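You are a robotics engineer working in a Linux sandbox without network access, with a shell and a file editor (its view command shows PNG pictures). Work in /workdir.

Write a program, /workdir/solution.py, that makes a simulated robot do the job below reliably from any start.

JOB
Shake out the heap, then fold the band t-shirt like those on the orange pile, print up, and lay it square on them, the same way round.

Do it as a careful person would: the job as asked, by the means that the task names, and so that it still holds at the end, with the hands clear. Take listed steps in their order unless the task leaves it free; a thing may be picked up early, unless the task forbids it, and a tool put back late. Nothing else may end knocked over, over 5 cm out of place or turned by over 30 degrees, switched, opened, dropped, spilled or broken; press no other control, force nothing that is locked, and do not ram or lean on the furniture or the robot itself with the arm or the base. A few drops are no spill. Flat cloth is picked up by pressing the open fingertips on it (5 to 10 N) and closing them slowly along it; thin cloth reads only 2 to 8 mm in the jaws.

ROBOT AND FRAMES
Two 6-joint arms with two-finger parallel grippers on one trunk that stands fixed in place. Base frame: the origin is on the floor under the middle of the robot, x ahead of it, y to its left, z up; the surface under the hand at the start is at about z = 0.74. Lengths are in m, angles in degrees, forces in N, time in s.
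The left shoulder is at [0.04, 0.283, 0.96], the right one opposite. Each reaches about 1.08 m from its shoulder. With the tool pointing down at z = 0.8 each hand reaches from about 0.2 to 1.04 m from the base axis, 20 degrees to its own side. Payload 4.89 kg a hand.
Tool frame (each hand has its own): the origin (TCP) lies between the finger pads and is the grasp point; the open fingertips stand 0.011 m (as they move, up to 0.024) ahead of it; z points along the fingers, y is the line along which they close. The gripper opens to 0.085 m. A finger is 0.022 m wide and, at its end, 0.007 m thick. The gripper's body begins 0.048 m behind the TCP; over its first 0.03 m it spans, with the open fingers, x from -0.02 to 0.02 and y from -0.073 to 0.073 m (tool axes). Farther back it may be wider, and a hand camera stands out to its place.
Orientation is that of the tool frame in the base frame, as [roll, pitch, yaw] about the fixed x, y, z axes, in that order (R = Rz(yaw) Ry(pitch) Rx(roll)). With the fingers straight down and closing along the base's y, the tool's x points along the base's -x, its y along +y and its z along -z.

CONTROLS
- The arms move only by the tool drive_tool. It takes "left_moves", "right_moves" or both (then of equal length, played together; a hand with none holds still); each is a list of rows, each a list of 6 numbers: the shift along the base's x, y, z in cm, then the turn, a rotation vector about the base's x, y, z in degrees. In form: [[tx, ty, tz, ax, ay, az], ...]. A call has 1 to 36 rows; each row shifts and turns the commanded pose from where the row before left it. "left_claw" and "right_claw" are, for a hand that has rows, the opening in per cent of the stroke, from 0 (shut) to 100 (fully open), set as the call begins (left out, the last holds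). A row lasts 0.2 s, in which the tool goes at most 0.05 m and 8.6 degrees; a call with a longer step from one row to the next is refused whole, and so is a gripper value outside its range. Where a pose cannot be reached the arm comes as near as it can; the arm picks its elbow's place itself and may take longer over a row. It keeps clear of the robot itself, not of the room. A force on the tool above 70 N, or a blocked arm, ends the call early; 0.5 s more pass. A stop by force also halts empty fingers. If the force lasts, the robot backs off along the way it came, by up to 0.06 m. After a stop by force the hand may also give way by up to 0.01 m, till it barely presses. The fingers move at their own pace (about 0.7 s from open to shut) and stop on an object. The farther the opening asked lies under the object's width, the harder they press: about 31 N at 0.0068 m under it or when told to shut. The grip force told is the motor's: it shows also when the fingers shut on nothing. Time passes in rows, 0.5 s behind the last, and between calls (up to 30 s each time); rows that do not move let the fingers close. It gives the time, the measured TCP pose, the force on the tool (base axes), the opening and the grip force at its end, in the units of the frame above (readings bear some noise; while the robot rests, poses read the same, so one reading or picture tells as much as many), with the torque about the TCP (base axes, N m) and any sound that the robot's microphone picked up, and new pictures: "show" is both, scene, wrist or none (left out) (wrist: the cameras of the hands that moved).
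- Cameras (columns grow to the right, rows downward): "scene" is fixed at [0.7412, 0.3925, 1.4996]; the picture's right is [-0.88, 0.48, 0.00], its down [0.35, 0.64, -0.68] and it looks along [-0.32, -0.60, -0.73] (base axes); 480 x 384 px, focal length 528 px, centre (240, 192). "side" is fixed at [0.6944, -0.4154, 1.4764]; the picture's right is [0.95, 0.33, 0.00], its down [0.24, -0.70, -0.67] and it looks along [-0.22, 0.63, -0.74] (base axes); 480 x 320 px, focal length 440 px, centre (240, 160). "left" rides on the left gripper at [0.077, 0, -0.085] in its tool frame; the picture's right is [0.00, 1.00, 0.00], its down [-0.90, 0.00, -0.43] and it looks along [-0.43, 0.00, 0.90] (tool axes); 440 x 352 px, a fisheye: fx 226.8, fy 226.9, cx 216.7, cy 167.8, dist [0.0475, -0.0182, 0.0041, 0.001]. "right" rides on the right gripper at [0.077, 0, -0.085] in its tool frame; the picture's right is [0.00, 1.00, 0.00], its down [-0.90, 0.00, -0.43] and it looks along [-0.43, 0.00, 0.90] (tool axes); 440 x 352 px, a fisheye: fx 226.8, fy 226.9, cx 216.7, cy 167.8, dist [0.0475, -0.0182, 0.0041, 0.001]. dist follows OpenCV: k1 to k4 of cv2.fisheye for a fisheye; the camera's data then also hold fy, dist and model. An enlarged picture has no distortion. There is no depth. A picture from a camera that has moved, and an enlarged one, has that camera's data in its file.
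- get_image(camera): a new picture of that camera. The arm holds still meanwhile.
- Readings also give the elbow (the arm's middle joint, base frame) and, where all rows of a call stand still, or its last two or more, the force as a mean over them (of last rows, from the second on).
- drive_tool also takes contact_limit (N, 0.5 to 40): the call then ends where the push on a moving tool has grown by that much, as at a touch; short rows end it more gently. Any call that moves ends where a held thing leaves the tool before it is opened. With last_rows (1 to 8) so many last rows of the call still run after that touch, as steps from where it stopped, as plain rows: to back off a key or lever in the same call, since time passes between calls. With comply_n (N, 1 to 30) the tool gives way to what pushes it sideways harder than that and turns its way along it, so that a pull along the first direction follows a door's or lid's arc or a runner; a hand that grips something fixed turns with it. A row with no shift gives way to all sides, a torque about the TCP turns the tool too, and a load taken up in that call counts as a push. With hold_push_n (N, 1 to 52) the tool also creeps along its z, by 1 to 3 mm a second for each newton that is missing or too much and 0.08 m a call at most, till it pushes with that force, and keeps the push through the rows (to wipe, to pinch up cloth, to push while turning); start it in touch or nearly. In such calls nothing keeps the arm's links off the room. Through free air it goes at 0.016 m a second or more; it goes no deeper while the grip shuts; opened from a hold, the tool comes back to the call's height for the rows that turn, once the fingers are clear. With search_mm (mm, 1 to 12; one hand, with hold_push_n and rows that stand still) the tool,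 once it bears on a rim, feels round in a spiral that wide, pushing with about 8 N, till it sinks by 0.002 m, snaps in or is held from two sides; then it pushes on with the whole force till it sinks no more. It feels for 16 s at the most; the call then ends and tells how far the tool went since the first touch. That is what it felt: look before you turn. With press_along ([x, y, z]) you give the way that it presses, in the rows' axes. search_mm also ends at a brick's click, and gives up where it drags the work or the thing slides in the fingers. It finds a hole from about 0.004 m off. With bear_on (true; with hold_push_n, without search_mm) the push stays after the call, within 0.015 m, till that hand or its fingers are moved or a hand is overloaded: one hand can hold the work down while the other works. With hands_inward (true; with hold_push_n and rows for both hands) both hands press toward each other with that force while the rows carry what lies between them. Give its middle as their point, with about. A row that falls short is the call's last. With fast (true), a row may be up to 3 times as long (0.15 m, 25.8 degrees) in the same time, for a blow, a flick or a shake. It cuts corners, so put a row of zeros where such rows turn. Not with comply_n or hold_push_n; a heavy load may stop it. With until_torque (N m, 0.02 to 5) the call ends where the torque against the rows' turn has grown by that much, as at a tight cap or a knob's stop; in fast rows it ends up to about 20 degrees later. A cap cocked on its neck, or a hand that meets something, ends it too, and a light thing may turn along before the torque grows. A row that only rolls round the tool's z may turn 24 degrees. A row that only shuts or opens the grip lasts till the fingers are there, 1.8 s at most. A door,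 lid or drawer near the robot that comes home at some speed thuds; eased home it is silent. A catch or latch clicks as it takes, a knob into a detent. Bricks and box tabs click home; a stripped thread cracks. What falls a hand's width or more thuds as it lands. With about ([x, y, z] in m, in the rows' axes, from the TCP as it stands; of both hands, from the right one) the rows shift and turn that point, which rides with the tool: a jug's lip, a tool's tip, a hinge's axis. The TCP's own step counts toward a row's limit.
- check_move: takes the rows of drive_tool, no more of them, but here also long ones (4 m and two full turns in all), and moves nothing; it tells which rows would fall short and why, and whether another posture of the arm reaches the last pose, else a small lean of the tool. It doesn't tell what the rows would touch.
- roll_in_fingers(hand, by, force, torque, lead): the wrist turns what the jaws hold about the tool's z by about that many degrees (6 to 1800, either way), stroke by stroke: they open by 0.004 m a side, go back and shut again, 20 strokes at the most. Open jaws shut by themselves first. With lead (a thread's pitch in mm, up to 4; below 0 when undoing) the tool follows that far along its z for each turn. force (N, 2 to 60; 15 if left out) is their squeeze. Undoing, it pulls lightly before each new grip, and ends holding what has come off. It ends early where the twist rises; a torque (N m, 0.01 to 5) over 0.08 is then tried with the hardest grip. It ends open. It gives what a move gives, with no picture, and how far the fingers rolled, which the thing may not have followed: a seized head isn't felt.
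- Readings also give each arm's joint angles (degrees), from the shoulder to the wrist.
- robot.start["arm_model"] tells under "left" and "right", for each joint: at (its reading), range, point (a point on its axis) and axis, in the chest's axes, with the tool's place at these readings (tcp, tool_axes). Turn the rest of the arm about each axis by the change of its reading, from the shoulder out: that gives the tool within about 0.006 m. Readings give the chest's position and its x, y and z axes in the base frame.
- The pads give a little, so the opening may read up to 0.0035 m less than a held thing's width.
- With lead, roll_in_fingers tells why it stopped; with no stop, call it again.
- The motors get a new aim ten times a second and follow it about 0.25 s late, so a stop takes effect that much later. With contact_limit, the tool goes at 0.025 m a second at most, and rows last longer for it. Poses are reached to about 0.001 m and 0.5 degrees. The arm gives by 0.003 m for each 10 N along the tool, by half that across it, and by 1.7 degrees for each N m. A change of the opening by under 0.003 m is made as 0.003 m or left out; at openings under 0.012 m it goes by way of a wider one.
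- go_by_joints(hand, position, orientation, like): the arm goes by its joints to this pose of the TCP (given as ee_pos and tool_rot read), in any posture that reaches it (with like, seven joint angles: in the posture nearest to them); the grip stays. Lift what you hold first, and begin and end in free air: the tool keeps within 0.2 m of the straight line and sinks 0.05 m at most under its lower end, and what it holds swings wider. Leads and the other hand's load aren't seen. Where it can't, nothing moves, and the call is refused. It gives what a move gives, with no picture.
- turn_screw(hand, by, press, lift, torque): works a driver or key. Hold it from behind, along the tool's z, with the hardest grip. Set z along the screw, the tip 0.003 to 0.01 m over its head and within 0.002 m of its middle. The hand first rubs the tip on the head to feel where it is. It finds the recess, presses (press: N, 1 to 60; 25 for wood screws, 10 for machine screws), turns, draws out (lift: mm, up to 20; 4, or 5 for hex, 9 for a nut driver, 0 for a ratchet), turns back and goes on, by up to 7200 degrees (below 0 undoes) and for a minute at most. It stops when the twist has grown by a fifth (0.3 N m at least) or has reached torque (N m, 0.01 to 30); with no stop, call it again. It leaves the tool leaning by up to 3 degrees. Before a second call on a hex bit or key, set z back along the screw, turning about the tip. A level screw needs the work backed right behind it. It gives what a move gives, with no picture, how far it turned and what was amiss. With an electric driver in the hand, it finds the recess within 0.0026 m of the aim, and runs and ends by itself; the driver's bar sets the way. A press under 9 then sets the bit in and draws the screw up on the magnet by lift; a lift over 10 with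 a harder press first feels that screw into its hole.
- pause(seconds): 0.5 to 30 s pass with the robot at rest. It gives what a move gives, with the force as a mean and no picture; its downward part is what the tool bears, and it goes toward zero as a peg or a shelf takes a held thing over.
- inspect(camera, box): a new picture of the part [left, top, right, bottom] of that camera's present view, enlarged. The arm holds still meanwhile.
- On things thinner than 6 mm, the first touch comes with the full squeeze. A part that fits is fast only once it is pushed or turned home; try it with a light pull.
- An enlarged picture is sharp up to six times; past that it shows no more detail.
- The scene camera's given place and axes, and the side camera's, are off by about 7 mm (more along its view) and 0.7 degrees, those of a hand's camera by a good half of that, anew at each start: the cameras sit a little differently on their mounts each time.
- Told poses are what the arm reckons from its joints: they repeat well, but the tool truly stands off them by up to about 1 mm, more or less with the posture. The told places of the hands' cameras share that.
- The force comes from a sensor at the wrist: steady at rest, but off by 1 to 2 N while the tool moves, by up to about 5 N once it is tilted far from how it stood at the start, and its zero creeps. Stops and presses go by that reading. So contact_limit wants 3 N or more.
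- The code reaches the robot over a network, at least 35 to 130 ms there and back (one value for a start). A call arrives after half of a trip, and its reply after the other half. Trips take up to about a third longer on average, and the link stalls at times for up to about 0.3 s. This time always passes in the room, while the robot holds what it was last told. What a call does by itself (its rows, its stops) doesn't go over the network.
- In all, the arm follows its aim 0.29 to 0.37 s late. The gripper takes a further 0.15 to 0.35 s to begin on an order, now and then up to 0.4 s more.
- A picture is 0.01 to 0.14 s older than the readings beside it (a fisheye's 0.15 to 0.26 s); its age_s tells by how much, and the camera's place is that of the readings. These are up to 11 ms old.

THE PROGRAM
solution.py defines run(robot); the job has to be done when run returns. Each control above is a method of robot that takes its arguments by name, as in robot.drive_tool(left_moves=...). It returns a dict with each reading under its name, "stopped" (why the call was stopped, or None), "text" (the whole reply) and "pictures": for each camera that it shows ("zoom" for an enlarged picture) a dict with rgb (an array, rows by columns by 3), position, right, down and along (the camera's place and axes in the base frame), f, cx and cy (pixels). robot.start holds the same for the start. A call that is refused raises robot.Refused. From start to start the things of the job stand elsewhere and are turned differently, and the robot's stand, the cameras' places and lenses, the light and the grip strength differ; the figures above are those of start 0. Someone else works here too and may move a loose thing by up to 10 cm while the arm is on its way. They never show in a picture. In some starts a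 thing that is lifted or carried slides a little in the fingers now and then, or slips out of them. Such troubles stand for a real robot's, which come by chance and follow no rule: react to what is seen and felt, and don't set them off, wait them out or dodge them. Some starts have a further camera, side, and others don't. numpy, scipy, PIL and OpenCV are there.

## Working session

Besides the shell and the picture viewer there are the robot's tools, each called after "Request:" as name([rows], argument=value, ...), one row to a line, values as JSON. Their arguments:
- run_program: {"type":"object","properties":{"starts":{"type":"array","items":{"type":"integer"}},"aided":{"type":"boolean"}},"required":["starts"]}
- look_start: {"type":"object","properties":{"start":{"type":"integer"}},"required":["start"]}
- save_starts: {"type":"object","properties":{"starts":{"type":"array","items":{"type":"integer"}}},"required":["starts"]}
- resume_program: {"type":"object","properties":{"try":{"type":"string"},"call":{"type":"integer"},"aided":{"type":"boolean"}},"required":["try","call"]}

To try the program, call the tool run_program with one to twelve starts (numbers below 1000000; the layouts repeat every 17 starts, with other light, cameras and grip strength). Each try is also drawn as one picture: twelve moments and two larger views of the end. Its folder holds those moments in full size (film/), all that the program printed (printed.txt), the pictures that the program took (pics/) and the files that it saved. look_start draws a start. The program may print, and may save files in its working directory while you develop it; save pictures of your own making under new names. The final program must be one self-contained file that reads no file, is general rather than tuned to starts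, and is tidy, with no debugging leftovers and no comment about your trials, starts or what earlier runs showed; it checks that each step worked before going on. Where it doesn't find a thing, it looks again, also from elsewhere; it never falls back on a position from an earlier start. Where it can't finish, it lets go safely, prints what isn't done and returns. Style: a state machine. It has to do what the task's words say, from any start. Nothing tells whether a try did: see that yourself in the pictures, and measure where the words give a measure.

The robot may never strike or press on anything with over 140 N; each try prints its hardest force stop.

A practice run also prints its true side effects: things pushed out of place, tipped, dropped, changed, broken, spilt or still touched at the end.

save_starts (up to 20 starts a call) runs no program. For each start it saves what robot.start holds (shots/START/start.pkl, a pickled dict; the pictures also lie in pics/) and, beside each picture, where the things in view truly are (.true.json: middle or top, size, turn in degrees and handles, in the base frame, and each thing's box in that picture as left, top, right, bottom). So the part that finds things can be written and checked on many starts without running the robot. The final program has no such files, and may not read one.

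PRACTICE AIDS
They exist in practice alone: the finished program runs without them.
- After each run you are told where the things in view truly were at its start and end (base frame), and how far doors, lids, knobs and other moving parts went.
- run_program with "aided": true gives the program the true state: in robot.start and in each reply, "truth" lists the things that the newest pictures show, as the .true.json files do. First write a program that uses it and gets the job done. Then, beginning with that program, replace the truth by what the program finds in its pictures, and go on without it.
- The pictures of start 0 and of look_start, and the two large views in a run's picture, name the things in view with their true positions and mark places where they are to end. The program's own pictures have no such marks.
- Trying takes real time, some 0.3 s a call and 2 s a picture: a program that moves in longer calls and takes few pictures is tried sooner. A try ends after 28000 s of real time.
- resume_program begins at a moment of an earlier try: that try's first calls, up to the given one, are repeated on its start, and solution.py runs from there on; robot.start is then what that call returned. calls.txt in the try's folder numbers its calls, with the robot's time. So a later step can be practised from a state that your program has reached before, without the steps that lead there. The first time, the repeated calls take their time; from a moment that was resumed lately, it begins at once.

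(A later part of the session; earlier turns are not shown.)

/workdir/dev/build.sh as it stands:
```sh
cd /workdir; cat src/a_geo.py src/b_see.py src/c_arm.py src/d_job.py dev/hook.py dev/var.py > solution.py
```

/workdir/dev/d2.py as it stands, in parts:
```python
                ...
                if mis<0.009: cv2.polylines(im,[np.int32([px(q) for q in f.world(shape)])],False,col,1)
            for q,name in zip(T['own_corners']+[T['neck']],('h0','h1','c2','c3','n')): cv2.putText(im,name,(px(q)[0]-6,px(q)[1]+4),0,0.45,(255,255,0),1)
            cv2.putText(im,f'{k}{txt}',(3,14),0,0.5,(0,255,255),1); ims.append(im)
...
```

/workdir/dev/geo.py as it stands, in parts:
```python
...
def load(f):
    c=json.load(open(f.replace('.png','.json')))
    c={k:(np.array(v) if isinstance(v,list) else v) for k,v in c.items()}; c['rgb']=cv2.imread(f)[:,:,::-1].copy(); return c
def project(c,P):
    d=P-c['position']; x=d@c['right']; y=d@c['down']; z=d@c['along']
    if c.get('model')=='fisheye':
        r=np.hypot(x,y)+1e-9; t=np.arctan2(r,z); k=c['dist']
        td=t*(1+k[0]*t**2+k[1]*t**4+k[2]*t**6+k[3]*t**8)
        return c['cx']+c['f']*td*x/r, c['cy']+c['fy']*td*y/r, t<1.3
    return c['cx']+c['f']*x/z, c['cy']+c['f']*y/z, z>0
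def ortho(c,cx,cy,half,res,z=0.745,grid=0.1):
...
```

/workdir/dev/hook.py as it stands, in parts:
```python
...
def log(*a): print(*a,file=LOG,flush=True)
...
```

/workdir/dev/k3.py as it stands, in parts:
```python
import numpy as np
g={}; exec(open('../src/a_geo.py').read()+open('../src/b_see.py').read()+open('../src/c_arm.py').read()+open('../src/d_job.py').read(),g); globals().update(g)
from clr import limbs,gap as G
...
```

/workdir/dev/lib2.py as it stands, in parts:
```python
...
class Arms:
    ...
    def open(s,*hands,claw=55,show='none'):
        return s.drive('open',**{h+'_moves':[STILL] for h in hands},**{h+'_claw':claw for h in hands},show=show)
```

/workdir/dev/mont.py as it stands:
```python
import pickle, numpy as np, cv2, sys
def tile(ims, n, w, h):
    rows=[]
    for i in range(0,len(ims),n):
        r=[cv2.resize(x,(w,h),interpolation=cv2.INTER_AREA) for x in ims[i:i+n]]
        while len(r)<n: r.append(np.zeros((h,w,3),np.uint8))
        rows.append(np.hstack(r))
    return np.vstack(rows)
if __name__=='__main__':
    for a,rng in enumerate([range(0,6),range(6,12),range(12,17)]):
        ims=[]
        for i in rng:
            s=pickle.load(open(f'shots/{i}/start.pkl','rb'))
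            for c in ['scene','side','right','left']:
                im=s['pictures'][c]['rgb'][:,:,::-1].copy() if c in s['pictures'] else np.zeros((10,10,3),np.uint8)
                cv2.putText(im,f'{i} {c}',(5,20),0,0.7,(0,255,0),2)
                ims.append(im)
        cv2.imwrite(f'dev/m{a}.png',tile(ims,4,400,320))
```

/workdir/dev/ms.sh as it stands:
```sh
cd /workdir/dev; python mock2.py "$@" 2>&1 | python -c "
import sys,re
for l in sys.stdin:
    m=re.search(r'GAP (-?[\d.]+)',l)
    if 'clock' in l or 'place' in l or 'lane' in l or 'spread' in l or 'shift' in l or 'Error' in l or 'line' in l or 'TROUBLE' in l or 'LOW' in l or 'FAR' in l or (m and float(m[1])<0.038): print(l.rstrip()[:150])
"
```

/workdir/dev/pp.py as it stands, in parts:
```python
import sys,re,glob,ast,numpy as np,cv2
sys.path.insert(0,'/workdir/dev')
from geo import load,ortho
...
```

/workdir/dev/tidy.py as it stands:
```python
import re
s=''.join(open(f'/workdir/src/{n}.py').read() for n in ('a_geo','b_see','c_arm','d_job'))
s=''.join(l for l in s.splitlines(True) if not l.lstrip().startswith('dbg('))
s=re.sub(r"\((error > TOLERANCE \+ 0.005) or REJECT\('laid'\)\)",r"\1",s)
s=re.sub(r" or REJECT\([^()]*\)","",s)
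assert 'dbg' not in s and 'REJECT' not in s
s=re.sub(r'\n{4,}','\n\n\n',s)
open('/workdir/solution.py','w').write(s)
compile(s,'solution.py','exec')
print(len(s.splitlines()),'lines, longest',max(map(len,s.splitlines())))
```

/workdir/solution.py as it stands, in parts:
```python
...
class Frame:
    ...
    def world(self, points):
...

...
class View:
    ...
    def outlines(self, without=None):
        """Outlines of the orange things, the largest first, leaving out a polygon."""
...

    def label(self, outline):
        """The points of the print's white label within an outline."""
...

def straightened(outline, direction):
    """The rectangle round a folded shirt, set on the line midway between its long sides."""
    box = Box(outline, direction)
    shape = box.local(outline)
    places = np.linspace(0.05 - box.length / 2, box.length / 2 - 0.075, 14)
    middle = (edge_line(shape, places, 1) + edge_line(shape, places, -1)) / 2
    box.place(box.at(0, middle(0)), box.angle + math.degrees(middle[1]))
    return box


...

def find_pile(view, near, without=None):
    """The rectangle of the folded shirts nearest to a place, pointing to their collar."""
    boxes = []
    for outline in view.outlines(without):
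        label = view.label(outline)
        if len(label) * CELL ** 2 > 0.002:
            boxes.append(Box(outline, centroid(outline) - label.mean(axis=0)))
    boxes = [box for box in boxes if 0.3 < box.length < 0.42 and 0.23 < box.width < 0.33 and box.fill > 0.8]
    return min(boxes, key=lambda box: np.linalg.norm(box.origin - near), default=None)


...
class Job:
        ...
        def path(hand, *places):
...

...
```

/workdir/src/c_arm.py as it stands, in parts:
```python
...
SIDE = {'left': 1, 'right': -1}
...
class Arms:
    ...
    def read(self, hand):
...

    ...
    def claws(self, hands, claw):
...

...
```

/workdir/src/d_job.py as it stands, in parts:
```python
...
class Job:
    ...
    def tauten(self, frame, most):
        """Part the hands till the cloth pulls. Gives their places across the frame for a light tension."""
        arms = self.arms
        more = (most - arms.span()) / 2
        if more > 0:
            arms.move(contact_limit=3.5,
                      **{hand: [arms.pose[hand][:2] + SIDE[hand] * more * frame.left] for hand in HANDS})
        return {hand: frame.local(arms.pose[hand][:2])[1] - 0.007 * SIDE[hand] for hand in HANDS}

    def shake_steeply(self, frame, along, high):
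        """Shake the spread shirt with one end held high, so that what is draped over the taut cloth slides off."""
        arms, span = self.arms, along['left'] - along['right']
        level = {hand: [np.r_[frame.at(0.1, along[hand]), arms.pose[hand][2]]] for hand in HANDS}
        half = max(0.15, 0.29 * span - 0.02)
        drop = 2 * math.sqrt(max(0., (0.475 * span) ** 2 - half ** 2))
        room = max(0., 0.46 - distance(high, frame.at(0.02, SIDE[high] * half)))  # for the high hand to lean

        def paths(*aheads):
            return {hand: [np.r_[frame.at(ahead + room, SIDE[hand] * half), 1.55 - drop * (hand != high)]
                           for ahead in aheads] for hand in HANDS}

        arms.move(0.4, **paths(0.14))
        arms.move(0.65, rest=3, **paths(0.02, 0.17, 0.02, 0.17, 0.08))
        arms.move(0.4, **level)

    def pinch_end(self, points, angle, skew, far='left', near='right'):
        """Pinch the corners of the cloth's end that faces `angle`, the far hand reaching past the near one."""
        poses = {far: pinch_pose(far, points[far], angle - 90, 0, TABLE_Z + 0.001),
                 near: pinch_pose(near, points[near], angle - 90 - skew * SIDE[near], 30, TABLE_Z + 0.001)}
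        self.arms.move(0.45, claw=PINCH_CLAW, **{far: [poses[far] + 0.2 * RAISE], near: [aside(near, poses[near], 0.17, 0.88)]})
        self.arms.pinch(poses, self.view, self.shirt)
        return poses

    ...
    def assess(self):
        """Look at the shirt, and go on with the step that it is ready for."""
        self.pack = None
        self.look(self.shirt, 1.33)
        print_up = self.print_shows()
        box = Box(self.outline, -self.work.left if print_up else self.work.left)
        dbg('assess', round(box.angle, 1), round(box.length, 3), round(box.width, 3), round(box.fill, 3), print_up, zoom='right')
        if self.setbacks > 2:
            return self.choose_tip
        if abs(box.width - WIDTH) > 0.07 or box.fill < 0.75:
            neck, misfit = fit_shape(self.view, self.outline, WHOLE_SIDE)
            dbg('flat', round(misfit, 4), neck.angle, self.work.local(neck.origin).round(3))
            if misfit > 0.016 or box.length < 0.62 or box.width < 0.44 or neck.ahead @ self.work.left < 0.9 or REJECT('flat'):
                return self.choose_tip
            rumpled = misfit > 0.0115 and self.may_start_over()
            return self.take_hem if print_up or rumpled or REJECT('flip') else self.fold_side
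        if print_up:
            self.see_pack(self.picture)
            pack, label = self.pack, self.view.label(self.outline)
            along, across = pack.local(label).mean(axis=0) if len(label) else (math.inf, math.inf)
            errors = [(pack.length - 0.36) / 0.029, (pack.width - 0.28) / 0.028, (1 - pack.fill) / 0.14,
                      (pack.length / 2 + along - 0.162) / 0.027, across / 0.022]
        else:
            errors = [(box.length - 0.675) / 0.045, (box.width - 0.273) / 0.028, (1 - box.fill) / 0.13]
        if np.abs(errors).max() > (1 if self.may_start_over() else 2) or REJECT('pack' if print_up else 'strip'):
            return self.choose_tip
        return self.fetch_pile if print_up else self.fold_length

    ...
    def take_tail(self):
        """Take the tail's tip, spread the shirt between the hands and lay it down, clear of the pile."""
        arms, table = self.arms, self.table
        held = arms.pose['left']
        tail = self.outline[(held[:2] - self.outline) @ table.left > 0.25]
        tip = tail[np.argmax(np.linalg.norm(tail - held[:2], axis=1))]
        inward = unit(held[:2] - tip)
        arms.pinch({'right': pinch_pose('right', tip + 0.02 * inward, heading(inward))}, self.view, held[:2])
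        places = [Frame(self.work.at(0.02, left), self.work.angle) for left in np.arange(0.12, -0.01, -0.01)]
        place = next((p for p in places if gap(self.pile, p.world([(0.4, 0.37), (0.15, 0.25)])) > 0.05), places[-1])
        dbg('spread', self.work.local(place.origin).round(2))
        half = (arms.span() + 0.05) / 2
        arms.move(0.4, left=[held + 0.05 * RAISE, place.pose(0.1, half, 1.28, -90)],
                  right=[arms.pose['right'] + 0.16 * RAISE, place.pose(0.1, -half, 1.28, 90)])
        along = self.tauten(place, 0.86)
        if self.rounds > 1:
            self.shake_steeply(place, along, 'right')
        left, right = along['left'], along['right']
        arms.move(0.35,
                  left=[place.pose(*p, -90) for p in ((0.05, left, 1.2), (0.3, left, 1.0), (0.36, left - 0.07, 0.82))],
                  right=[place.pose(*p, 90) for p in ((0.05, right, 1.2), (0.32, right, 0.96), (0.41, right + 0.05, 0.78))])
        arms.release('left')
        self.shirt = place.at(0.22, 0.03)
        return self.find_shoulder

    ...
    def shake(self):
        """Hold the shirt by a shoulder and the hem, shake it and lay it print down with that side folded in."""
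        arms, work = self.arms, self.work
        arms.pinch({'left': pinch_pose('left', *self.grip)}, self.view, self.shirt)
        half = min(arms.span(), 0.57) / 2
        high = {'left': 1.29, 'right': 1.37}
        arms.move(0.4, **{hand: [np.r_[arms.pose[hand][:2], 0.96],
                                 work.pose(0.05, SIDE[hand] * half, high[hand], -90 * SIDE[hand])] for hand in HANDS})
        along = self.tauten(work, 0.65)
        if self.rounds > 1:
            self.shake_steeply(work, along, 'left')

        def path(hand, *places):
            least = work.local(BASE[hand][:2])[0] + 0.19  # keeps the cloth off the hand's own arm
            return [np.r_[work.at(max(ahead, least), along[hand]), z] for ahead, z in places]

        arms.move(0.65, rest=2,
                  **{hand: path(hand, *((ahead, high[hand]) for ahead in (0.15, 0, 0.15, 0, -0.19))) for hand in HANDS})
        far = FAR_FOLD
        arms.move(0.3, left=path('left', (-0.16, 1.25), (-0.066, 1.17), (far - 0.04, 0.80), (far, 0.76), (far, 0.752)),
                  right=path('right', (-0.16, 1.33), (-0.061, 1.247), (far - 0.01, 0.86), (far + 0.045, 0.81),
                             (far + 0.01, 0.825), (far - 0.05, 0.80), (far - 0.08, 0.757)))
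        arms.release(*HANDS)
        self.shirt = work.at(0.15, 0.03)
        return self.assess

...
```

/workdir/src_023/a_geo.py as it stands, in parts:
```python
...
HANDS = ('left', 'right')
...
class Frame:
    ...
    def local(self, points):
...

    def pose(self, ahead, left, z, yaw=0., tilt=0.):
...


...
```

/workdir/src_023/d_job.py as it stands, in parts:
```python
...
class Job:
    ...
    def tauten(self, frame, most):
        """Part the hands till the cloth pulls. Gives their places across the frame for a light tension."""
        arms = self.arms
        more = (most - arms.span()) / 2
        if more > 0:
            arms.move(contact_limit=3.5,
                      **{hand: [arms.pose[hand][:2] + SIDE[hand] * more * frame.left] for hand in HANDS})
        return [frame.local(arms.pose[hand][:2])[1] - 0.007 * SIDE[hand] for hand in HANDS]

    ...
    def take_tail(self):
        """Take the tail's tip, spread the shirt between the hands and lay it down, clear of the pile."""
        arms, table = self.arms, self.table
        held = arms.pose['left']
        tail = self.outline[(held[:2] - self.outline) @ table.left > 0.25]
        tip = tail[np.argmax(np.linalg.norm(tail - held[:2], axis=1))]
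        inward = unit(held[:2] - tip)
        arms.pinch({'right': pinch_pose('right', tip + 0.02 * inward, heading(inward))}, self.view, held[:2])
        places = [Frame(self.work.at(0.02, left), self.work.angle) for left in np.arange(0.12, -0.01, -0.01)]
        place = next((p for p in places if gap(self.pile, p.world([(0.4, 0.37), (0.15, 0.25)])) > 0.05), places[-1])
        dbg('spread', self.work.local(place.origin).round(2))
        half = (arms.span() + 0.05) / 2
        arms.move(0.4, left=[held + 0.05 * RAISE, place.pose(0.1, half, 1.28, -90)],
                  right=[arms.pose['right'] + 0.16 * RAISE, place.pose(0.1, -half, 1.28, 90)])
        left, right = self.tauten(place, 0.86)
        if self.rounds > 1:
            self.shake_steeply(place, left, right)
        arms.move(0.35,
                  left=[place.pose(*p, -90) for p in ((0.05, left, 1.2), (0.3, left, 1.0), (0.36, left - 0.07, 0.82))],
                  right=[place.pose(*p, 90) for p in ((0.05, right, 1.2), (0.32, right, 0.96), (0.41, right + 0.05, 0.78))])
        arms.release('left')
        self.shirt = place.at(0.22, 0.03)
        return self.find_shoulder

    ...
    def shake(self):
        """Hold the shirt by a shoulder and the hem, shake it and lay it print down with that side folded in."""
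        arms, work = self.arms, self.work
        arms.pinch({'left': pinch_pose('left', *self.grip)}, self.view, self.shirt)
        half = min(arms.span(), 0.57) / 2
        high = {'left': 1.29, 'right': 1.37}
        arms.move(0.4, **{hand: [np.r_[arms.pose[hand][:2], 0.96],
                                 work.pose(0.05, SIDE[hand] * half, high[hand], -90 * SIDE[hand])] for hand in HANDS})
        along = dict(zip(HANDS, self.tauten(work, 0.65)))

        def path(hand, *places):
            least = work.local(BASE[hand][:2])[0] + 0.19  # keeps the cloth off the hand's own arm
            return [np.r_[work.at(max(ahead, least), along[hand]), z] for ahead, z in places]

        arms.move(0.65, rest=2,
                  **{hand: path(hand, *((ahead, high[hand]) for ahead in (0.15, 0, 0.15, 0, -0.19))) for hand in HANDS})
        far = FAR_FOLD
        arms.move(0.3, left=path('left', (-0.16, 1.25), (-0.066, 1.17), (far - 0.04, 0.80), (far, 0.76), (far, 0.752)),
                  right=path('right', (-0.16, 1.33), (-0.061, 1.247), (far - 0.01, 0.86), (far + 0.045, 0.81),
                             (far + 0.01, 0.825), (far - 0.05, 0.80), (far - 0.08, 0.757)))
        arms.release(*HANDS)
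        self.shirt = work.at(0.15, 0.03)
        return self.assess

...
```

View /tmp/a.png

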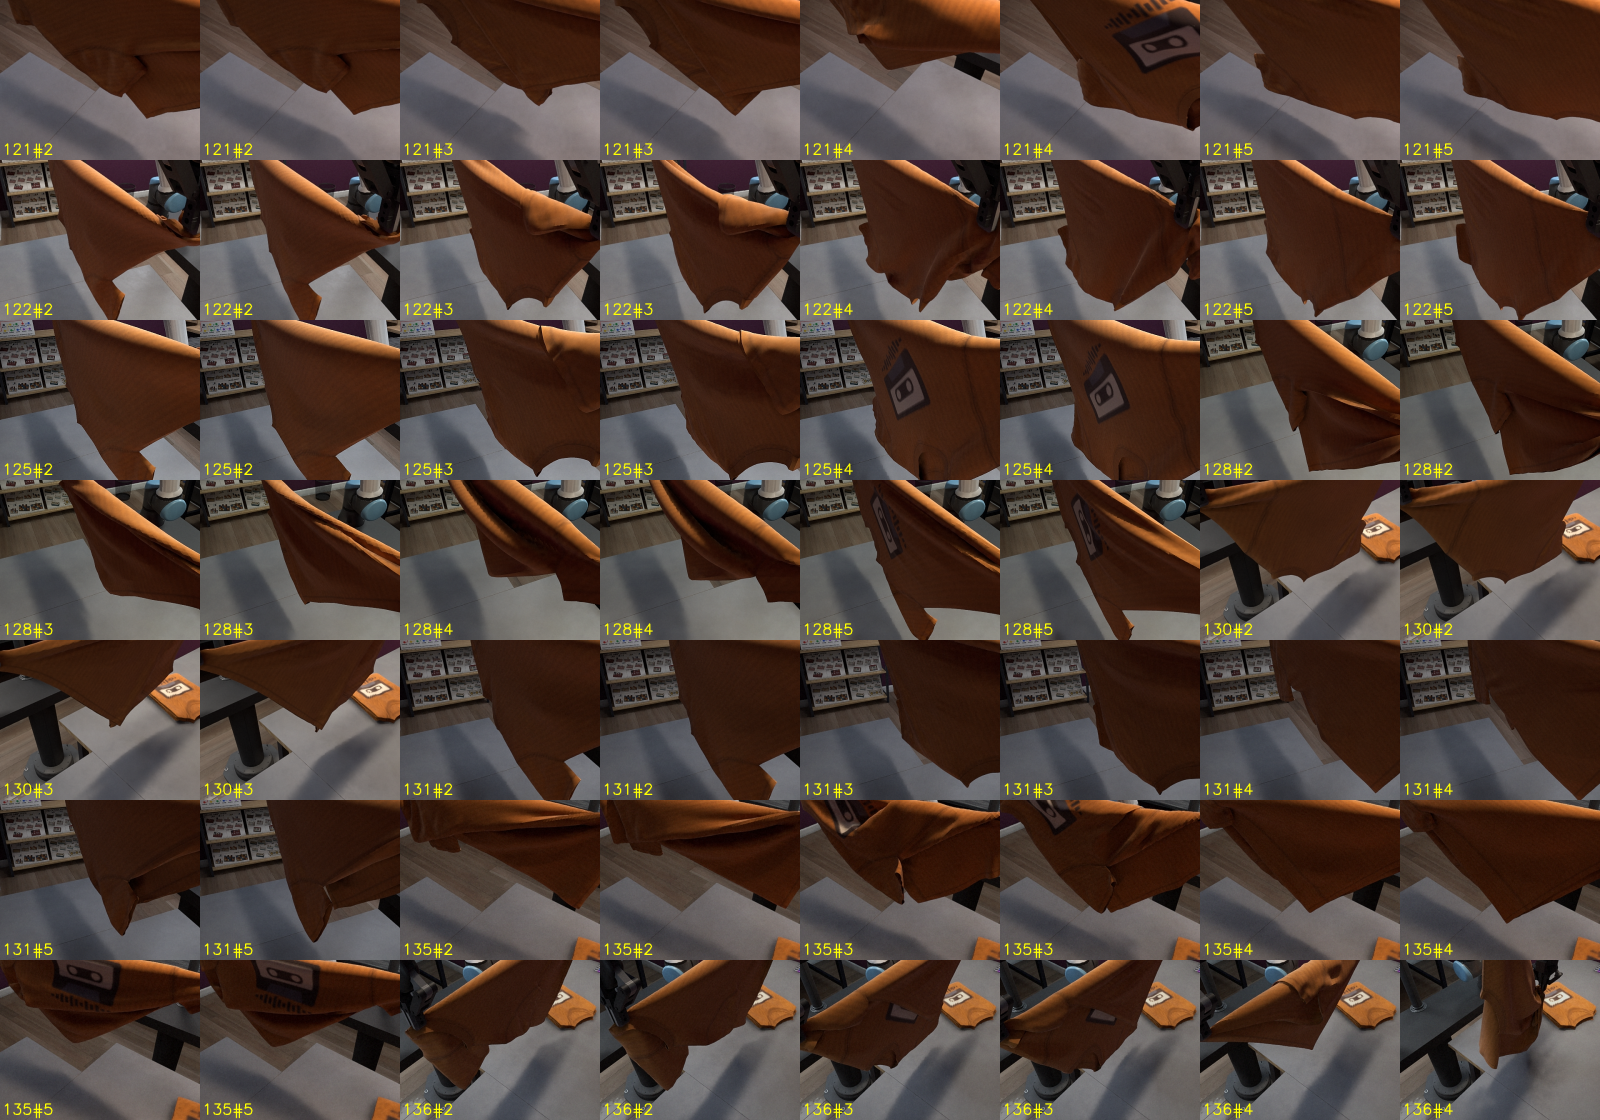

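```bash
cd /workdir; python - <<'EOF'
import re
def sub(f,a,b):
    s=open(f).read(); assert s.count(a)==1,(f,a,s.count(a)); open(f,'w').write(s.replace(a,b))
D='src/d_job.py'
s=open(D).read()
sub(D,s[s.index("    def shake_steeply"):s.index("    def pinch_end(self,")],'')
sub(D,"""        along = self.tauten(place, 0.86)
        if self.rounds > 1:
            self.shake_steeply(place, along, 'right')
        left, right = along['left'], along['right']
""","""        left, right = self.tauten(place, 0.86)
""")
sub(D,"""        return {hand: frame.local(arms.pose[hand][:2])[1] - 0.007 * SIDE[hand] for hand in HANDS}""","""        return [frame.local(arms.pose[hand][:2])[1] - 0.007 * SIDE[hand] for hand in HANDS]""")
sub(D,"""        along = self.tauten(work, 0.65)
        if self.rounds > 1:
            self.shake_steeply(work, along, 'left')
""","""        along = dict(zip(HANDS, self.tauten(work, 0.65)))
""")
sub(D,"rumpled = misfit > 0.0115 and self","rumpled = (misfit > 0.0115 or box.fill < 0.68) and self")
for k in (121,133,126):
    R=[(float(a),float(b),float(c)) for a,b,c in re.findall(r'clk ([\d.]+) \(\+([\d.]+)\) real (\d+)',open(f'runs/023_start{k}/log.txt').read())]
    print(k,[round(sum(r[2] for r in R if t<=r[0]<t+50)/50,1) for t in range(0,450,50)],sum(r[2] for r in R))
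EOF
grep -v "^      " runs/023_start135/log.txt | head -24 | cut -c1-200; cd dev; python - <<'EOF'
import sys,glob,cv2,numpy as np,re,ast
from geo import *
from mont import tile
ims=[]
for d in ('023_start135','021_start118','020_start16','020_start33','020_start50','020_start67','023_start126','023_start122'):
    L=open(f'../runs/{d}/log.txt').read(); T=ast.literal_eval(re.search(r'      T (.*)',L)[1]); c=T['centre']
    p=ast.literal_eval(re.search(r'lift/pinch/claws.*?\| l (\[.*?\])',L)[1])
    fs=sorted(glob.glob(f'../runs/{d}/pics/*_right.png')); im=ortho(load(fs[2]),c[0],c[1],0.22,0.0011,z=0.755,grid=0)
    px=lambda q:(int((c[1]+0.22-q[1])/0.0011),int((c[0]+0.22-q[0])/0.0011))
    cv2.circle(im,px(p),5,(0,255,0),2); cv2.putText(im,'c2',px(T['own_corners'][2]),0,0.5,(255,255,0),1); cv2.putText(im,d,(3,14),0,0.5,(0,255,255),1); ims.append(im)
cv2.imwrite('/tmp/a.png',tile(ims,4,400,400))
EOF
```

```text
121 [22.2, 16.8, 16.0, 15.5, 12.9, 10.8, 5.3, 3.3, 7.9] 5534.0
133 [24.6, 15.2, 7.3, 8.1, 5.0, 0.0, 0.0, 0.0, 0.0] 3011.0
126 [24.3, 15.1, 15.9, 15.0, 9.9, 5.5, 5.1, 0.0, 0.0] 4538.0
layout 16 {'MOST_ROUNDS': 5}
[1] survey n5 clk 1.8 (+1.8) real 6 | l [0.5153, 0.5003, 1.3231] F[0.4, -0.9, 0.3] op 0.0853 ff 0.0 | r [0.625, -0.1499, 1.3231] F[0.2, -0.3, -0.1] op 0.0853 ff 0.0 
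[2] survey/look n4 clk 3.5 (+1.7) real 5 | l [0.645, 0.4063, 1.1929] F[-0.1, -0.1, 0.1] op 0.0853 ff 0.1 | r [0.7085, -0.202, 1.325] F[-0.2, 0.7, -0.9] op 0.0853 ff 0.2 
   * pile [0.658 0.408] 10.7 (array([0.668, 0.405]), 10.9, np.float64(0.355), np.float64(0.282))
   * lane [-0.11  0.05] 0.11 195
[3] lift n5 clk 5.4 (+1.9) real 2 | r [0.4521, -0.6192, 1.1431] F[0.1, -0.7, 0.1] op 0.0853 ff 0.0 
[4] lift/pinch n6 clk 7.3 (+1.9) real 5 | l [0.7402, -0.095, 0.8335] F[0.4, -0.1, 0.1] op 0.0473 ff 0.1 
   * changed 0.001
[5] lift/pinch n4 clk 9.7 (+2.4) real 62 | l [0.7422, -0.0967, 0.7679] F[0.7, -1.3, 9.4] op 0.0483 ff 1.7 
[6] lift/pinch/claws n1 clk 12.4 (+2.7) real 94 | l [0.7415, -0.0988, 0.7713] F[-1.0, -3.1, 14.3] op 0.0065 ff 17.8 
[7] lift n10 clk 15.2 (+2.8) real 92 | l [0.6701, -0.075, 1.5708] F[2.0, 0.5, -0.9] op 0.0054 ff 15.8 
[8] lift n12 clk 18.4 (+3.2) real 106 | l [0.6696, -0.0753, 1.5703] F[2.4, 1.0, -1.1] op 0.0051 ff 15.7 
[9] lift n11 clk 22.3 (+3.9) real 116 | l [0.8527, 0.5106, 1.1777] F[0.6, 0.1, 0.0] op 0.0051 ff 14.8 | r [0.6955, -0.0645, 1.1443] F[-0.6, -1.0, -0.3] op 0.0853 ff 0.0 
[10] take_tail/pinch n4 clk 23.9 (+1.6) real 41 | r [0.7324, 0.1309, 0.8329] F[0.2, -0.1, 0.4] op 0.0473 ff 0.1 
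   * changed 0.0
[11] take_tail/pinch n4 clk 25.5 (+1.6) real 41 | r [0.7339, 0.1321, 0.7644] F[0.3, 0.0, 2.2] op 0.0473 ff 0.2 
[12] take_tail/pinch/claws n1 clk 28.8 (+3.3) real 102 | r [0.7343, 0.1321, 0.7671] F[1.1, 0.7, 6.9] op 0.0041 ff 23.8 
   * spread [0.02 0.09]
[13] take_tail n10 clk 31.8 (+3.0) real 96 | l [0.6438, 0.2729, 1.3036] F[0.3, -1.2, -0.8] op 0.0051 ff 15.0 | r [0.748, -0.3395, 1.3067] F[-0.8, 1.4, -0.9] op 0.0041 ff 24.0 
[14] take_tail/tauten n3 clk 34.2 (+2.4) real 53 STOP stopped in row 2 (right hand): the force on the tool changed by as much as was asked; the commanded pose now lies on the | l [0.6383, 0.3044, 1.30
[15] take_tail n11 clk 38.1 (+3.9) real 111 | l [0.9073, 0.2738, 0.8424] F[0.3, 0.1, -0.2] op 0.0051 ff 15.0 | r [1.0434, -0.2631, 0.8122] F[-1.0, 1.5, -0.8] op 0.0041 ff 23.9 
[16] take_tail/release/claws n1 clk 39.7 (+1.6) real 38 | l [0.9073, 0.2738, 0.8423] F[0.4, 0.0, 0.2] op 0.0462 ff 0.0 
[17] find_shoulder n7 clk 42.0 (+2.3) real 57 | l [0.7438, 0.0501, 1.1938] F[0.8, -0.2, -0.3] op 0.0853 ff 0.0 
   * diag 1 0.01 False 164.5 [-0.495  0.297]
```

View /tmp/a.png

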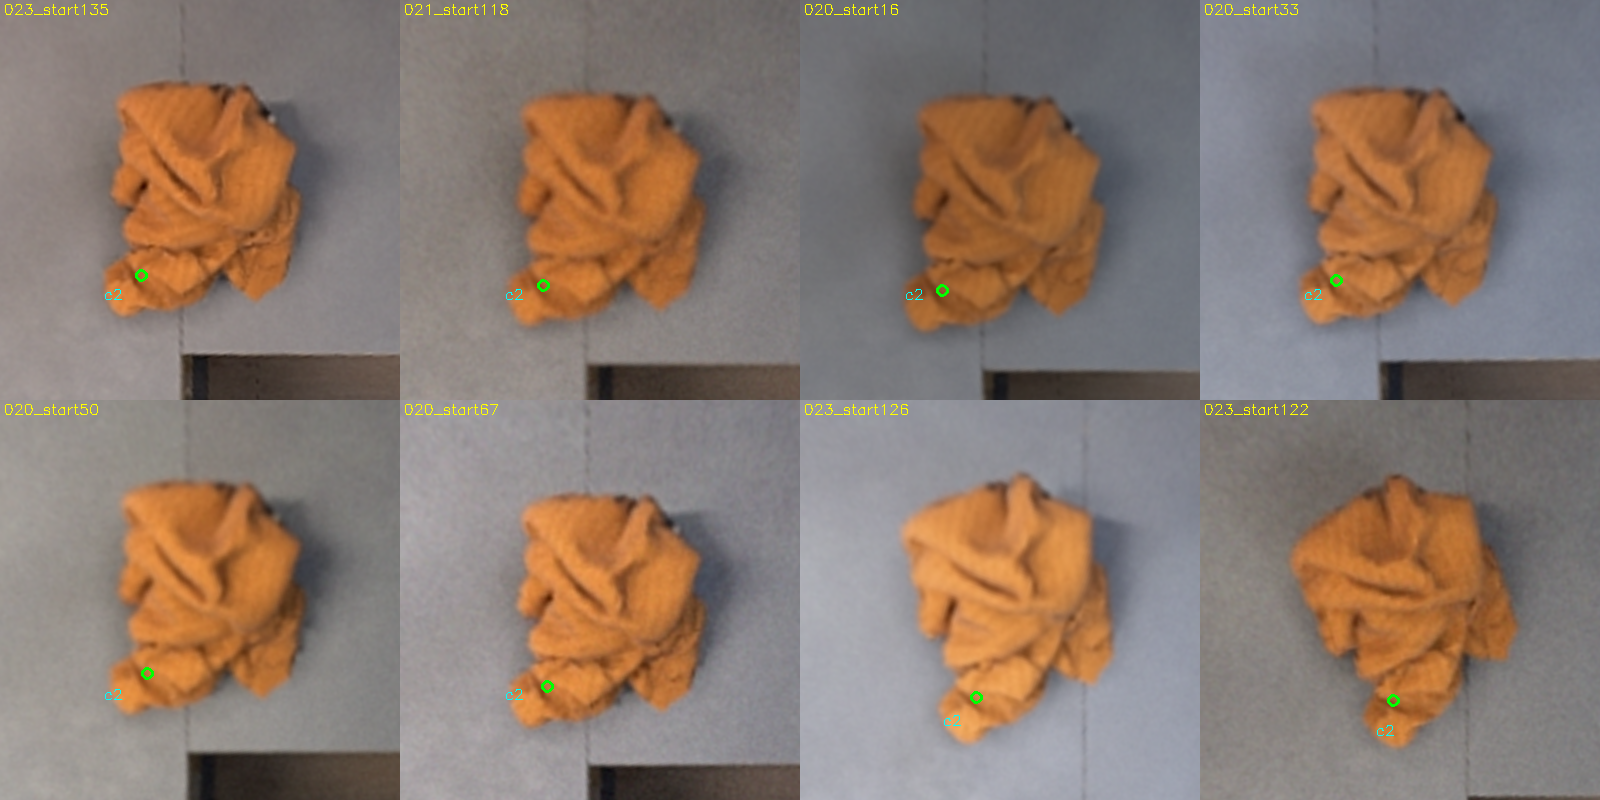

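```bash
cd /workdir; head -c 1200 runs/023_start133/calls.txt; ls runs/023_start133 runs/023_start133/film; sh dev/build.sh; sh dev/ms.sh 0 1 16 | grep -E "clock|Error|line|TROUBLE"; python dev/tidy.py; python -m pyflakes solution.py 2>&1 | head; grep -n "def skew" -A10 solution.py; grep -n "def see_result" -A14 solution.py; rm -rf src_024; cp -r src src_024
```

```text
1 1.9 s drive_tool
2 3.5 s drive_tool
3 5.0 s drive_tool
4 8.0 s drive_tool
5 9.5 s drive_tool
6 11.6 s drive_tool
7 14.3 s drive_tool
8 17.4 s drive_tool
9 20.3 s drive_tool
10 22.1 s drive_tool
11 23.6 s drive_tool
12 25.3 s drive_tool
13 28.0 s drive_tool
14 31.0 s drive_tool
15 35.0 s drive_tool
16 36.5 s drive_tool
17 38.6 s drive_tool
18 40.2 s drive_tool
19 41.9 s drive_tool
20 47.6 s drive_tool
21 48.5 s drive_tool
22 49.5 s drive_tool
23 51.2 s drive_tool
24 55.0 s drive_tool
25 57.9 s drive_tool
26 60.8 s drive_tool
27 65.9 s drive_tool
28 68.2 s drive_tool
29 70.8 s drive_tool
30 70.9 s inspect
31 72.8 s drive_tool
32 73.7 s drive_tool
33 75.5 s drive_tool
34 77.4 s drive_tool
35 80.0 s drive_tool
36 80.1 s inspect
37 83.2 s drive_tool
38 85.5 s drive_tool
39 91.2 s drive_tool
40 92.1 s drive_tool
41 93.4 s drive_tool
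42 95.3 s drive_tool
43 99.9 s drive_tool
44 101.6 s drive_tool
45 104.0 s drive_tool
46 104.0 s inspect
47 107.0 s drive_tool
48 109.0 s drive_tool
49 110.5 s drive_tool
50 112.6 s drive_tool
51 112.6 s check_move
52 118.8 s drive_tool
53 120.9 s drive_tool
54 122.2 s drive_tool
55 123.6 s drive_tool
56 127.3 s drive_tool
57 127.4 s inspect
58 129.5 s drivruns/023_start133:
calls.txt
film
film.png
log.txt
pics
printed.txt
solution.py

runs/023_start133/film:
00_0s.png
01_12s.png
02_31s.png
03_42s.png
04_61s.png
05_71s.png
06_91s.png
07_107s.png
08_137s.png
09_156s.png
10_187s.png
11_212s.png
0 clock 171.8 cpu 2.1
1 clock 157.2 cpu 2.0
16 clock 162.3 cpu 1.8
1206 lines, longest 128
python3.13: No module named pyflakes
1119:    def skew(self):
1120-        """How far to the pile's left the shirt's upper half lies near its collar end."""
1121-        shape = self.pile.local(self.outline)
1122-        sides = {side: side * np.mean([edge(shape, 0, along, side) for along in (0.06, 0.08, 0.1)]) for side in (1, -1)}
1123-        side = max(sides, key=sides.get)
1124-        label = self.pile.local(self.view.label(self.outline)).mean(axis=0)[1]
1125-        return side * max(0., min(sides[side] - self.width / 2, side * label + 0.008))
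1126-
1127-    def square_up(self):
1128-        """Draw the shirt's collar end sideways, by the edge that lies too far in."""
1129-        arms, pile, skew = self.arms, self.pile, self.skew()
686:    def see_result(self, picture):
687-        """By how much the shirt on the pile stands over its edges or its print is out of place, in metres."""
688-        pile = self.pile
689-        self.view = view = self.pile_view(picture)
690-        self.outline = min(view.outlines(), key=lambda o: np.linalg.norm(centroid(o) - pile.origin), default=None)
691-        label = [] if self.outline is None else view.label(self.outline)
692-        if len(label) * CELL ** 2 < 0.005:
693-            return math.inf
694-        over = np.max(abs(pile.local(self.outline)) - (LENGTH / 2, WIDTH / 2), axis=0)
695-        shift = abs(pile.local(label.mean(axis=0)) - LABEL_PLACE)
696-        return max(*over, *shift)
697-
698-    # -- handling the cloth
699-
700-    def tauten(self, frame, most):
```

Request:
run_program(starts=[204,205,206,207,208,209,210,211,212,213,214,215], aided=false)

```text
start 204: the program ran to its end; ended at 210 s after 82 calls; force stops 0; side effects: none; picture: runs/024_start204/film.png
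truly, at the start (base frame, m): band t-shirt middle [0.707, -0.049, 0.784], its own corners (two of the hem, then the upper outer ends) [[0.708, 0.045, 0.744], [0.725, -0.061, 0.742], [0.587, 0.043, 0.752], [0.773, 0.013, 0.741]], the middle of its top edge [0.665, -0.156, 0.744], 12% lying open
truly, at the end (base frame, m): band t-shirt middle [0.462, 0.6, 0.791], its own corners (two of the hem, then the upper outer ends) [[0.598, 0.59, 0.789], [0.555, 0.529, 0.793], [0.516, 0.593, 0.784], [0.484, 0.568, 0.79]], the middle of its top edge [0.636, 0.542, 0.781], 29% lying open
Done: the shirt lies folded on the pile.

start 205: the program ran to its end; ended at 214 s after 82 calls; force stops 0; side effects: none; picture: runs/024_start205/film.png
truly, at the start (base frame, m): band t-shirt middle [0.528, -0.536, 0.784], its own corners (two of the hem, then the upper outer ends) [[0.612, -0.494, 0.744], [0.525, -0.557, 0.742], [0.555, -0.386, 0.752], [0.614, -0.566, 0.741]], the middle of its top edge [0.413, -0.547, 0.744], 12% lying open
truly, at the end (base frame, m): band t-shirt middle [0.876, 0.14, 0.792], its own corners (two of the hem, then the upper outer ends) [[0.985, 0.068, 0.785], [0.946, 0.0, 0.791], [0.94, 0.121, 0.784], [0.846, 0.102, 0.798]], the middle of its top edge [0.982, 0.0, 0.783], 26% lying open
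Done: the shirt lies folded on the pile.

start 206: the program ran to its end; ended at 205 s after 80 calls; force stops 0; side effects: none; picture: runs/024_start206/film.png
truly, at the start (base frame, m): band t-shirt middle [0.713, -0.058, 0.784], its own corners (two of the hem, then the upper outer ends) [[0.668, 0.024, 0.744], [0.735, -0.06, 0.742], [0.563, -0.037, 0.752], [0.74, 0.029, 0.741]], the middle of its top edge [0.729, -0.172, 0.744], 12% lying open; folded band t-shirt middle [0.479, 0.516, 0.769], turned -89.0 degrees
truly, at the end (base frame, m): band t-shirt middle [0.443, 0.521, 0.792], its own corners (two of the hem, then the upper outer ends) [[0.571, 0.536, 0.785], [0.569, 0.438, 0.79], [0.508, 0.531, 0.784], [0.46, 0.489, 0.791]], the middle of its top edge [0.632, 0.511, 0.781], 29% lying open
Done: the shirt lies folded on the pile.

start 207: the program ran to its end; ended at 242 s after 94 calls; force stops 0; side effects: none; picture: runs/024_start207/film.png
truly, at the start (base frame, m): band t-shirt middle [0.765, -0.018, 0.784], its own corners (two of the hem, then the upper outer ends) [[0.722, 0.066, 0.744], [0.787, -0.021, 0.742], [0.616, 0.009, 0.752], [0.795, 0.068, 0.741]], the middle of its top edge [0.777, -0.132, 0.744], 12% lying open; folded band t-shirt middle [0.548, 0.495, 0.769], turned -77.0 degrees; folded band t-shirt middle [0.56, 0.507, 0.749], turned -80.0 degrees
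truly, at the end (base frame, m): band t-shirt middle [0.534, 0.495, 0.792], its own corners (two of the hem, then the upper outer ends) [[0.643, 0.546, 0.787], [0.674, 0.473, 0.79], [0.567, 0.538, 0.789], [0.575, 0.482, 0.79]], the middle of its top edge [0.721, 0.511, 0.781], 29% lying open
Done: the shirt lies folded on the pile.

start 208: the program ran to its end; ended at 224 s after 85 calls; force stops 0; side effects: none; picture: runs/024_start208/film.png
truly, at the start (base frame, m): band t-shirt middle [0.692, -0.106, 0.784], its own corners (two of the hem, then the upper outer ends) [[0.708, -0.013, 0.744], [0.708, -0.121, 0.742], [0.587, 0.003, 0.752], [0.767, -0.055, 0.741]], the middle of its top edge [0.634, -0.206, 0.744], 12% lying open
truly, at the end (base frame, m): band t-shirt middle [0.433, 0.535, 0.791], its own corners (two of the hem, then the upper outer ends) [[0.547, 0.575, 0.786], [0.562, 0.524, 0.785], [0.463, 0.579, 0.79], [0.484, 0.519, 0.791]], the middle of its top edge [0.623, 0.553, 0.781], 29% lying open
Done: the shirt lies folded on the pile.

start 209: the program ran to its end; ended at 198 s after 72 calls; force stops 0; side effects: none; picture: runs/024_start209/film.png
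truly, at the start (base frame, m): band t-shirt middle [0.719, -0.175, 0.784], its own corners (two of the hem, then the upper outer ends) [[0.701, -0.082, 0.744], [0.739, -0.183, 0.742], [0.583, -0.107, 0.752], [0.771, -0.1, 0.741]], the middle of its top edge [0.698, -0.288, 0.744], 12% lying open; folded band t-shirt middle [0.49, 0.363, 0.769], turned -98.0 degrees; folded band t-shirt middle [0.506, 0.363, 0.749], turned -101.0 degrees
truly, at the end (base frame, m): band t-shirt middle [0.465, 0.383, 0.792], its own corners (two of the hem, then the upper outer ends) [[0.621, 0.355, 0.786], [0.607, 0.277, 0.788], [0.514, 0.399, 0.793], [0.47, 0.354, 0.789]], the middle of its top edge [0.634, 0.365, 0.79], 26% lying open
Done: the shirt lies folded on the pile.

start 210: the program ran to its end; ended at 215 s after 85 calls; force stops 0; side effects: none; picture: runs/024_start210/film.png
truly, at the start (base frame, m): band t-shirt middle [0.74, -0.156, 0.784], its own corners (two of the hem, then the upper outer ends) [[0.745, -0.062, 0.744], [0.758, -0.169, 0.742], [0.624, -0.059, 0.752], [0.809, -0.096, 0.741]], the middle of its top edge [0.694, -0.261, 0.744], 12% lying open
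truly, at the end (base frame, m): band t-shirt middle [0.567, 0.56, 0.79], its own corners (two of the hem, then the upper outer ends) [[0.688, 0.612, 0.789], [0.693, 0.551, 0.788], [0.605, 0.564, 0.791], [0.59, 0.538, 0.792]], the middle of its top edge [0.749, 0.602, 0.781], 30% lying open
Done: the shirt lies folded on the pile.

start 211: the program ran to its end; ended at 920 s after 347 calls; force stops 1, the hardest at 70 N; side effects: none; picture: runs/024_start211/film.png
truly, at the start (base frame, m): band t-shirt middle [0.706, 0.147, 0.784], its own corners (two of the hem, then the upper outer ends) [[0.686, 0.239, 0.744], [0.727, 0.139, 0.742], [0.568, 0.21, 0.752], [0.757, 0.223, 0.741]], the middle of its top edge [0.689, 0.033, 0.744], 12% lying open; folded band t-shirt middle [0.469, 0.699, 0.769], turned -105.0 degrees
truly, at the end (base frame, m): band t-shirt middle [0.477, 0.712, 0.794], its own corners (two of the hem, then the upper outer ends) [[0.622, 0.723, 0.787], [0.596, 0.556, 0.783], [0.538, 0.742, 0.788], [0.499, 0.664, 0.792]], the middle of its top edge [0.625, 0.642, 0.784], 26% lying open
fold_length: the cloth is not in the fingers
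check: the shirt does not lie square on the pile
recover: a move ended early
Done: the shirt lies folded on the pile.

start 212: the program ran to its end; ended at 224 s after 82 calls; force stops 0; side effects: none; picture: runs/024_start212/film.png
truly, at the start (base frame, m): band t-shirt middle [0.696, 0.008, 0.784], its own corners (two of the hem, then the upper outer ends) [[0.677, 0.1, 0.744], [0.716, -0.001, 0.742], [0.559, 0.073, 0.752], [0.747, 0.083, 0.741]], the middle of its top edge [0.676, -0.106, 0.744], 12% lying open
truly, at the end (base frame, m): band t-shirt middle [0.474, 0.671, 0.791], its own corners (two of the hem, then the upper outer ends) [[0.602, 0.68, 0.793], [0.607, 0.578, 0.794], [0.523, 0.692, 0.784], [0.49, 0.632, 0.799]], the middle of its top edge [0.652, 0.659, 0.781], 28% lying open
Done: the shirt lies folded on the pile.

start 213: the program ran to its end; ended at 220 s after 82 calls; force stops 0; side effects: none; picture: runs/024_start213/film.png
truly, at the start (base frame, m): band t-shirt middle [0.705, -0.085, 0.784], its own corners (two of the hem, then the upper outer ends) [[0.687, 0.008, 0.744], [0.725, -0.093, 0.742], [0.569, -0.017, 0.752], [0.758, -0.01, 0.741]], the middle of its top edge [0.684, -0.198, 0.744], 12% lying open
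truly, at the end (base frame, m): band t-shirt middle [0.455, 0.579, 0.791], its own corners (two of the hem, then the upper outer ends) [[0.577, 0.646, 0.783], [0.598, 0.551, 0.789], [0.516, 0.616, 0.784], [0.491, 0.552, 0.79]], the middle of its top edge [0.633, 0.648, 0.781], 30% lying open
Done: the shirt lies folded on the pile.

start 214: the program ran to its end; ended at 211 s after 82 calls; force stops 0; side effects: none; picture: runs/024_start214/film.png
truly, at the start (base frame, m): band t-shirt middle [0.727, 0.054, 0.784], its own corners (two of the hem, then the upper outer ends) [[0.718, 0.147, 0.744], [0.747, 0.043, 0.742], [0.598, 0.132, 0.752], [0.786, 0.123, 0.741]], the middle of its top edge [0.697, -0.057, 0.744], 12% lying open; folded band t-shirt middle [0.531, 0.651, 0.769], turned -74.0 degrees; folded band t-shirt middle [0.543, 0.66, 0.749], turned -76.0 degrees
truly, at the end (base frame, m): band t-shirt middle [0.519, 0.666, 0.792], its own corners (two of the hem, then the upper outer ends) [[0.635, 0.705, 0.788], [0.658, 0.62, 0.79], [0.537, 0.701, 0.784], [0.559, 0.64, 0.798]], the middle of its top edge [0.702, 0.71, 0.781], 29% lying open
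Done: the shirt lies folded on the pile.

start 215: the program ran to its end; ended at 206 s after 82 calls; force stops 0; side effects: none; picture: runs/024_start215/film.png
truly, at the start (base frame, m): band t-shirt middle [0.778, 0.04, 0.784], its own corners (two of the hem, then the upper outer ends) [[0.752, 0.13, 0.744], [0.799, 0.033, 0.742], [0.636, 0.092, 0.752], [0.823, 0.119, 0.741]], the middle of its top edge [0.77, -0.075, 0.744], 12% lying open; folded band t-shirt middle [0.568, 0.542, 0.769], turned -103.0 degrees; folded band t-shirt middle [0.583, 0.546, 0.749], turned -105.0 degrees
truly, at the end (base frame, m): band t-shirt middle [0.55, 0.563, 0.79], its own corners (two of the hem, then the upper outer ends) [[0.673, 0.567, 0.788], [0.648, 0.487, 0.79], [0.613, 0.584, 0.784], [0.583, 0.516, 0.801]], the middle of its top edge [0.743, 0.533, 0.781], 30% lying open
Done: the shirt lies folded on the pile.
```

```bash
cd /workdir; cp solution.py sol_024.py; cat > dev/fin.py <<'EOF'
import sys,glob,cv2,numpy as np
sys.path.insert(0,'/workdir/dev')
from geo import *
from mont import tile
S={}; exec(open('/workdir/sol_024.py').read(),S); run=sys.argv[2]; ims=[]
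for k in map(int,sys.argv[3:]):
    fs=sorted(glob.glob(f'/workdir/runs/{run}_start{k}/pics/*_left.png')); a=load(fs[2]); b=load(fs[-1])
    ax=lambda c:c['position'][:2]+c['along'][:2]*(0.775-c['position'][2])/c['along'][2]
    p0=S['find_pile'](S['View'](a,ax(a),0.5,0.775),ax(a))
    v=S['View'](b,p0.origin,0.4,0.797); o=min(v.outlines(),key=lambda o:np.linalg.norm(S['centroid'](o)-p0.origin)); box=S['straightened'](o,p0.ahead); lab=v.label(o); L=S['Box'](lab,p0.ahead)
    print(k,'size %.3f x %.3f (pile %.3f x %.3f) fill %.2f'%(box.length,box.width,p0.length,p0.width,box.fill),'moved',p0.local(box.origin).round(3),'turn %.1f'%S['wrap'](box.angle-p0.angle),'label',box.local(lab.mean(0)).round(3),'%.1f'%S['wrap'](L.angle-box.angle))
    A,B=np.meshgrid(np.arange(0.225,-0.225,-0.001),np.arange(0.2,-0.2,-0.001),indexing='ij'); P=box.world(np.dstack([A,B]))
    u,w,ok=project(b,np.dstack([P,np.full(A.shape,0.797)])); im=cv2.remap(b['rgb'],u.astype('f'),w.astype('f'),cv2.INTER_CUBIC)[...,::-1].copy()
    cv2.rectangle(im,(200-135,225-177),(200+135,225+177),(0,255,0),1); cv2.putText(im,str(k),(4,20),0,0.7,(0,255,255),2); ims.append(im)
cv2.imwrite(sys.argv[1],tile(ims,4,400,450))
EOF
python dev/fin.py /tmp/a.png 024 $(seq 204 215)
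```

```text
204 size 0.358 x 0.289 (pile 0.351 x 0.279) fill 0.93 moved [-0.004  0.004] turn -0.2 label [-0.026 -0.008] 1.1
205 size 0.348 x 0.284 (pile 0.349 x 0.278) fill 0.90 moved [0.004 0.004] turn 2.3 label [-0.032 -0.004] -0.2
206 size 0.361 x 0.286 (pile 0.351 x 0.279) fill 0.92 moved [-0.012 -0.008] turn -2.4 label [-0.025  0.01 ] 0.6
207 size 0.354 x 0.285 (pile 0.352 x 0.279) fill 0.92 moved [0.007 0.   ] turn 1.9 label [-0.026 -0.01 ] 0.7
208 size 0.358 x 0.287 (pile 0.351 x 0.278) fill 0.92 moved [ 0.    -0.001] turn 1.2 label [-0.025 -0.007] 3.4
209 size 0.341 x 0.281 (pile 0.350 x 0.277) fill 0.92 moved [-0.005  0.009] turn 2.9 label [-0.043  0.018] 6.6
210 size 0.366 x 0.301 (pile 0.356 x 0.283) fill 0.91 moved [0.01  0.009] turn 2.6 label [-0.033 -0.004] 10.1
211 size 0.342 x 0.295 (pile 0.351 x 0.278) fill 0.89 moved [0.013 0.003] turn 1.7 label [-0.031 -0.008] -3.6
212 size 0.348 x 0.294 (pile 0.353 x 0.280) fill 0.92 moved [-0.01   0.001] turn 2.1 label [-0.037 -0.003] 4.0
213 size 0.352 x 0.286 (pile 0.345 x 0.273) fill 0.92 moved [0.004 0.011] turn 3.5 label [-0.019  0.016] 0.4
214 size 0.356 x 0.285 (pile 0.351 x 0.279) fill 0.93 moved [0.012 0.015] turn 1.6 label [-0.016  0.005] -0.3
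215 size 0.365 x 0.292 (pile 0.346 x 0.276) fill 0.92 moved [-0.     0.012] turn 4.2 label [-0.023  0.006] 6.9
```

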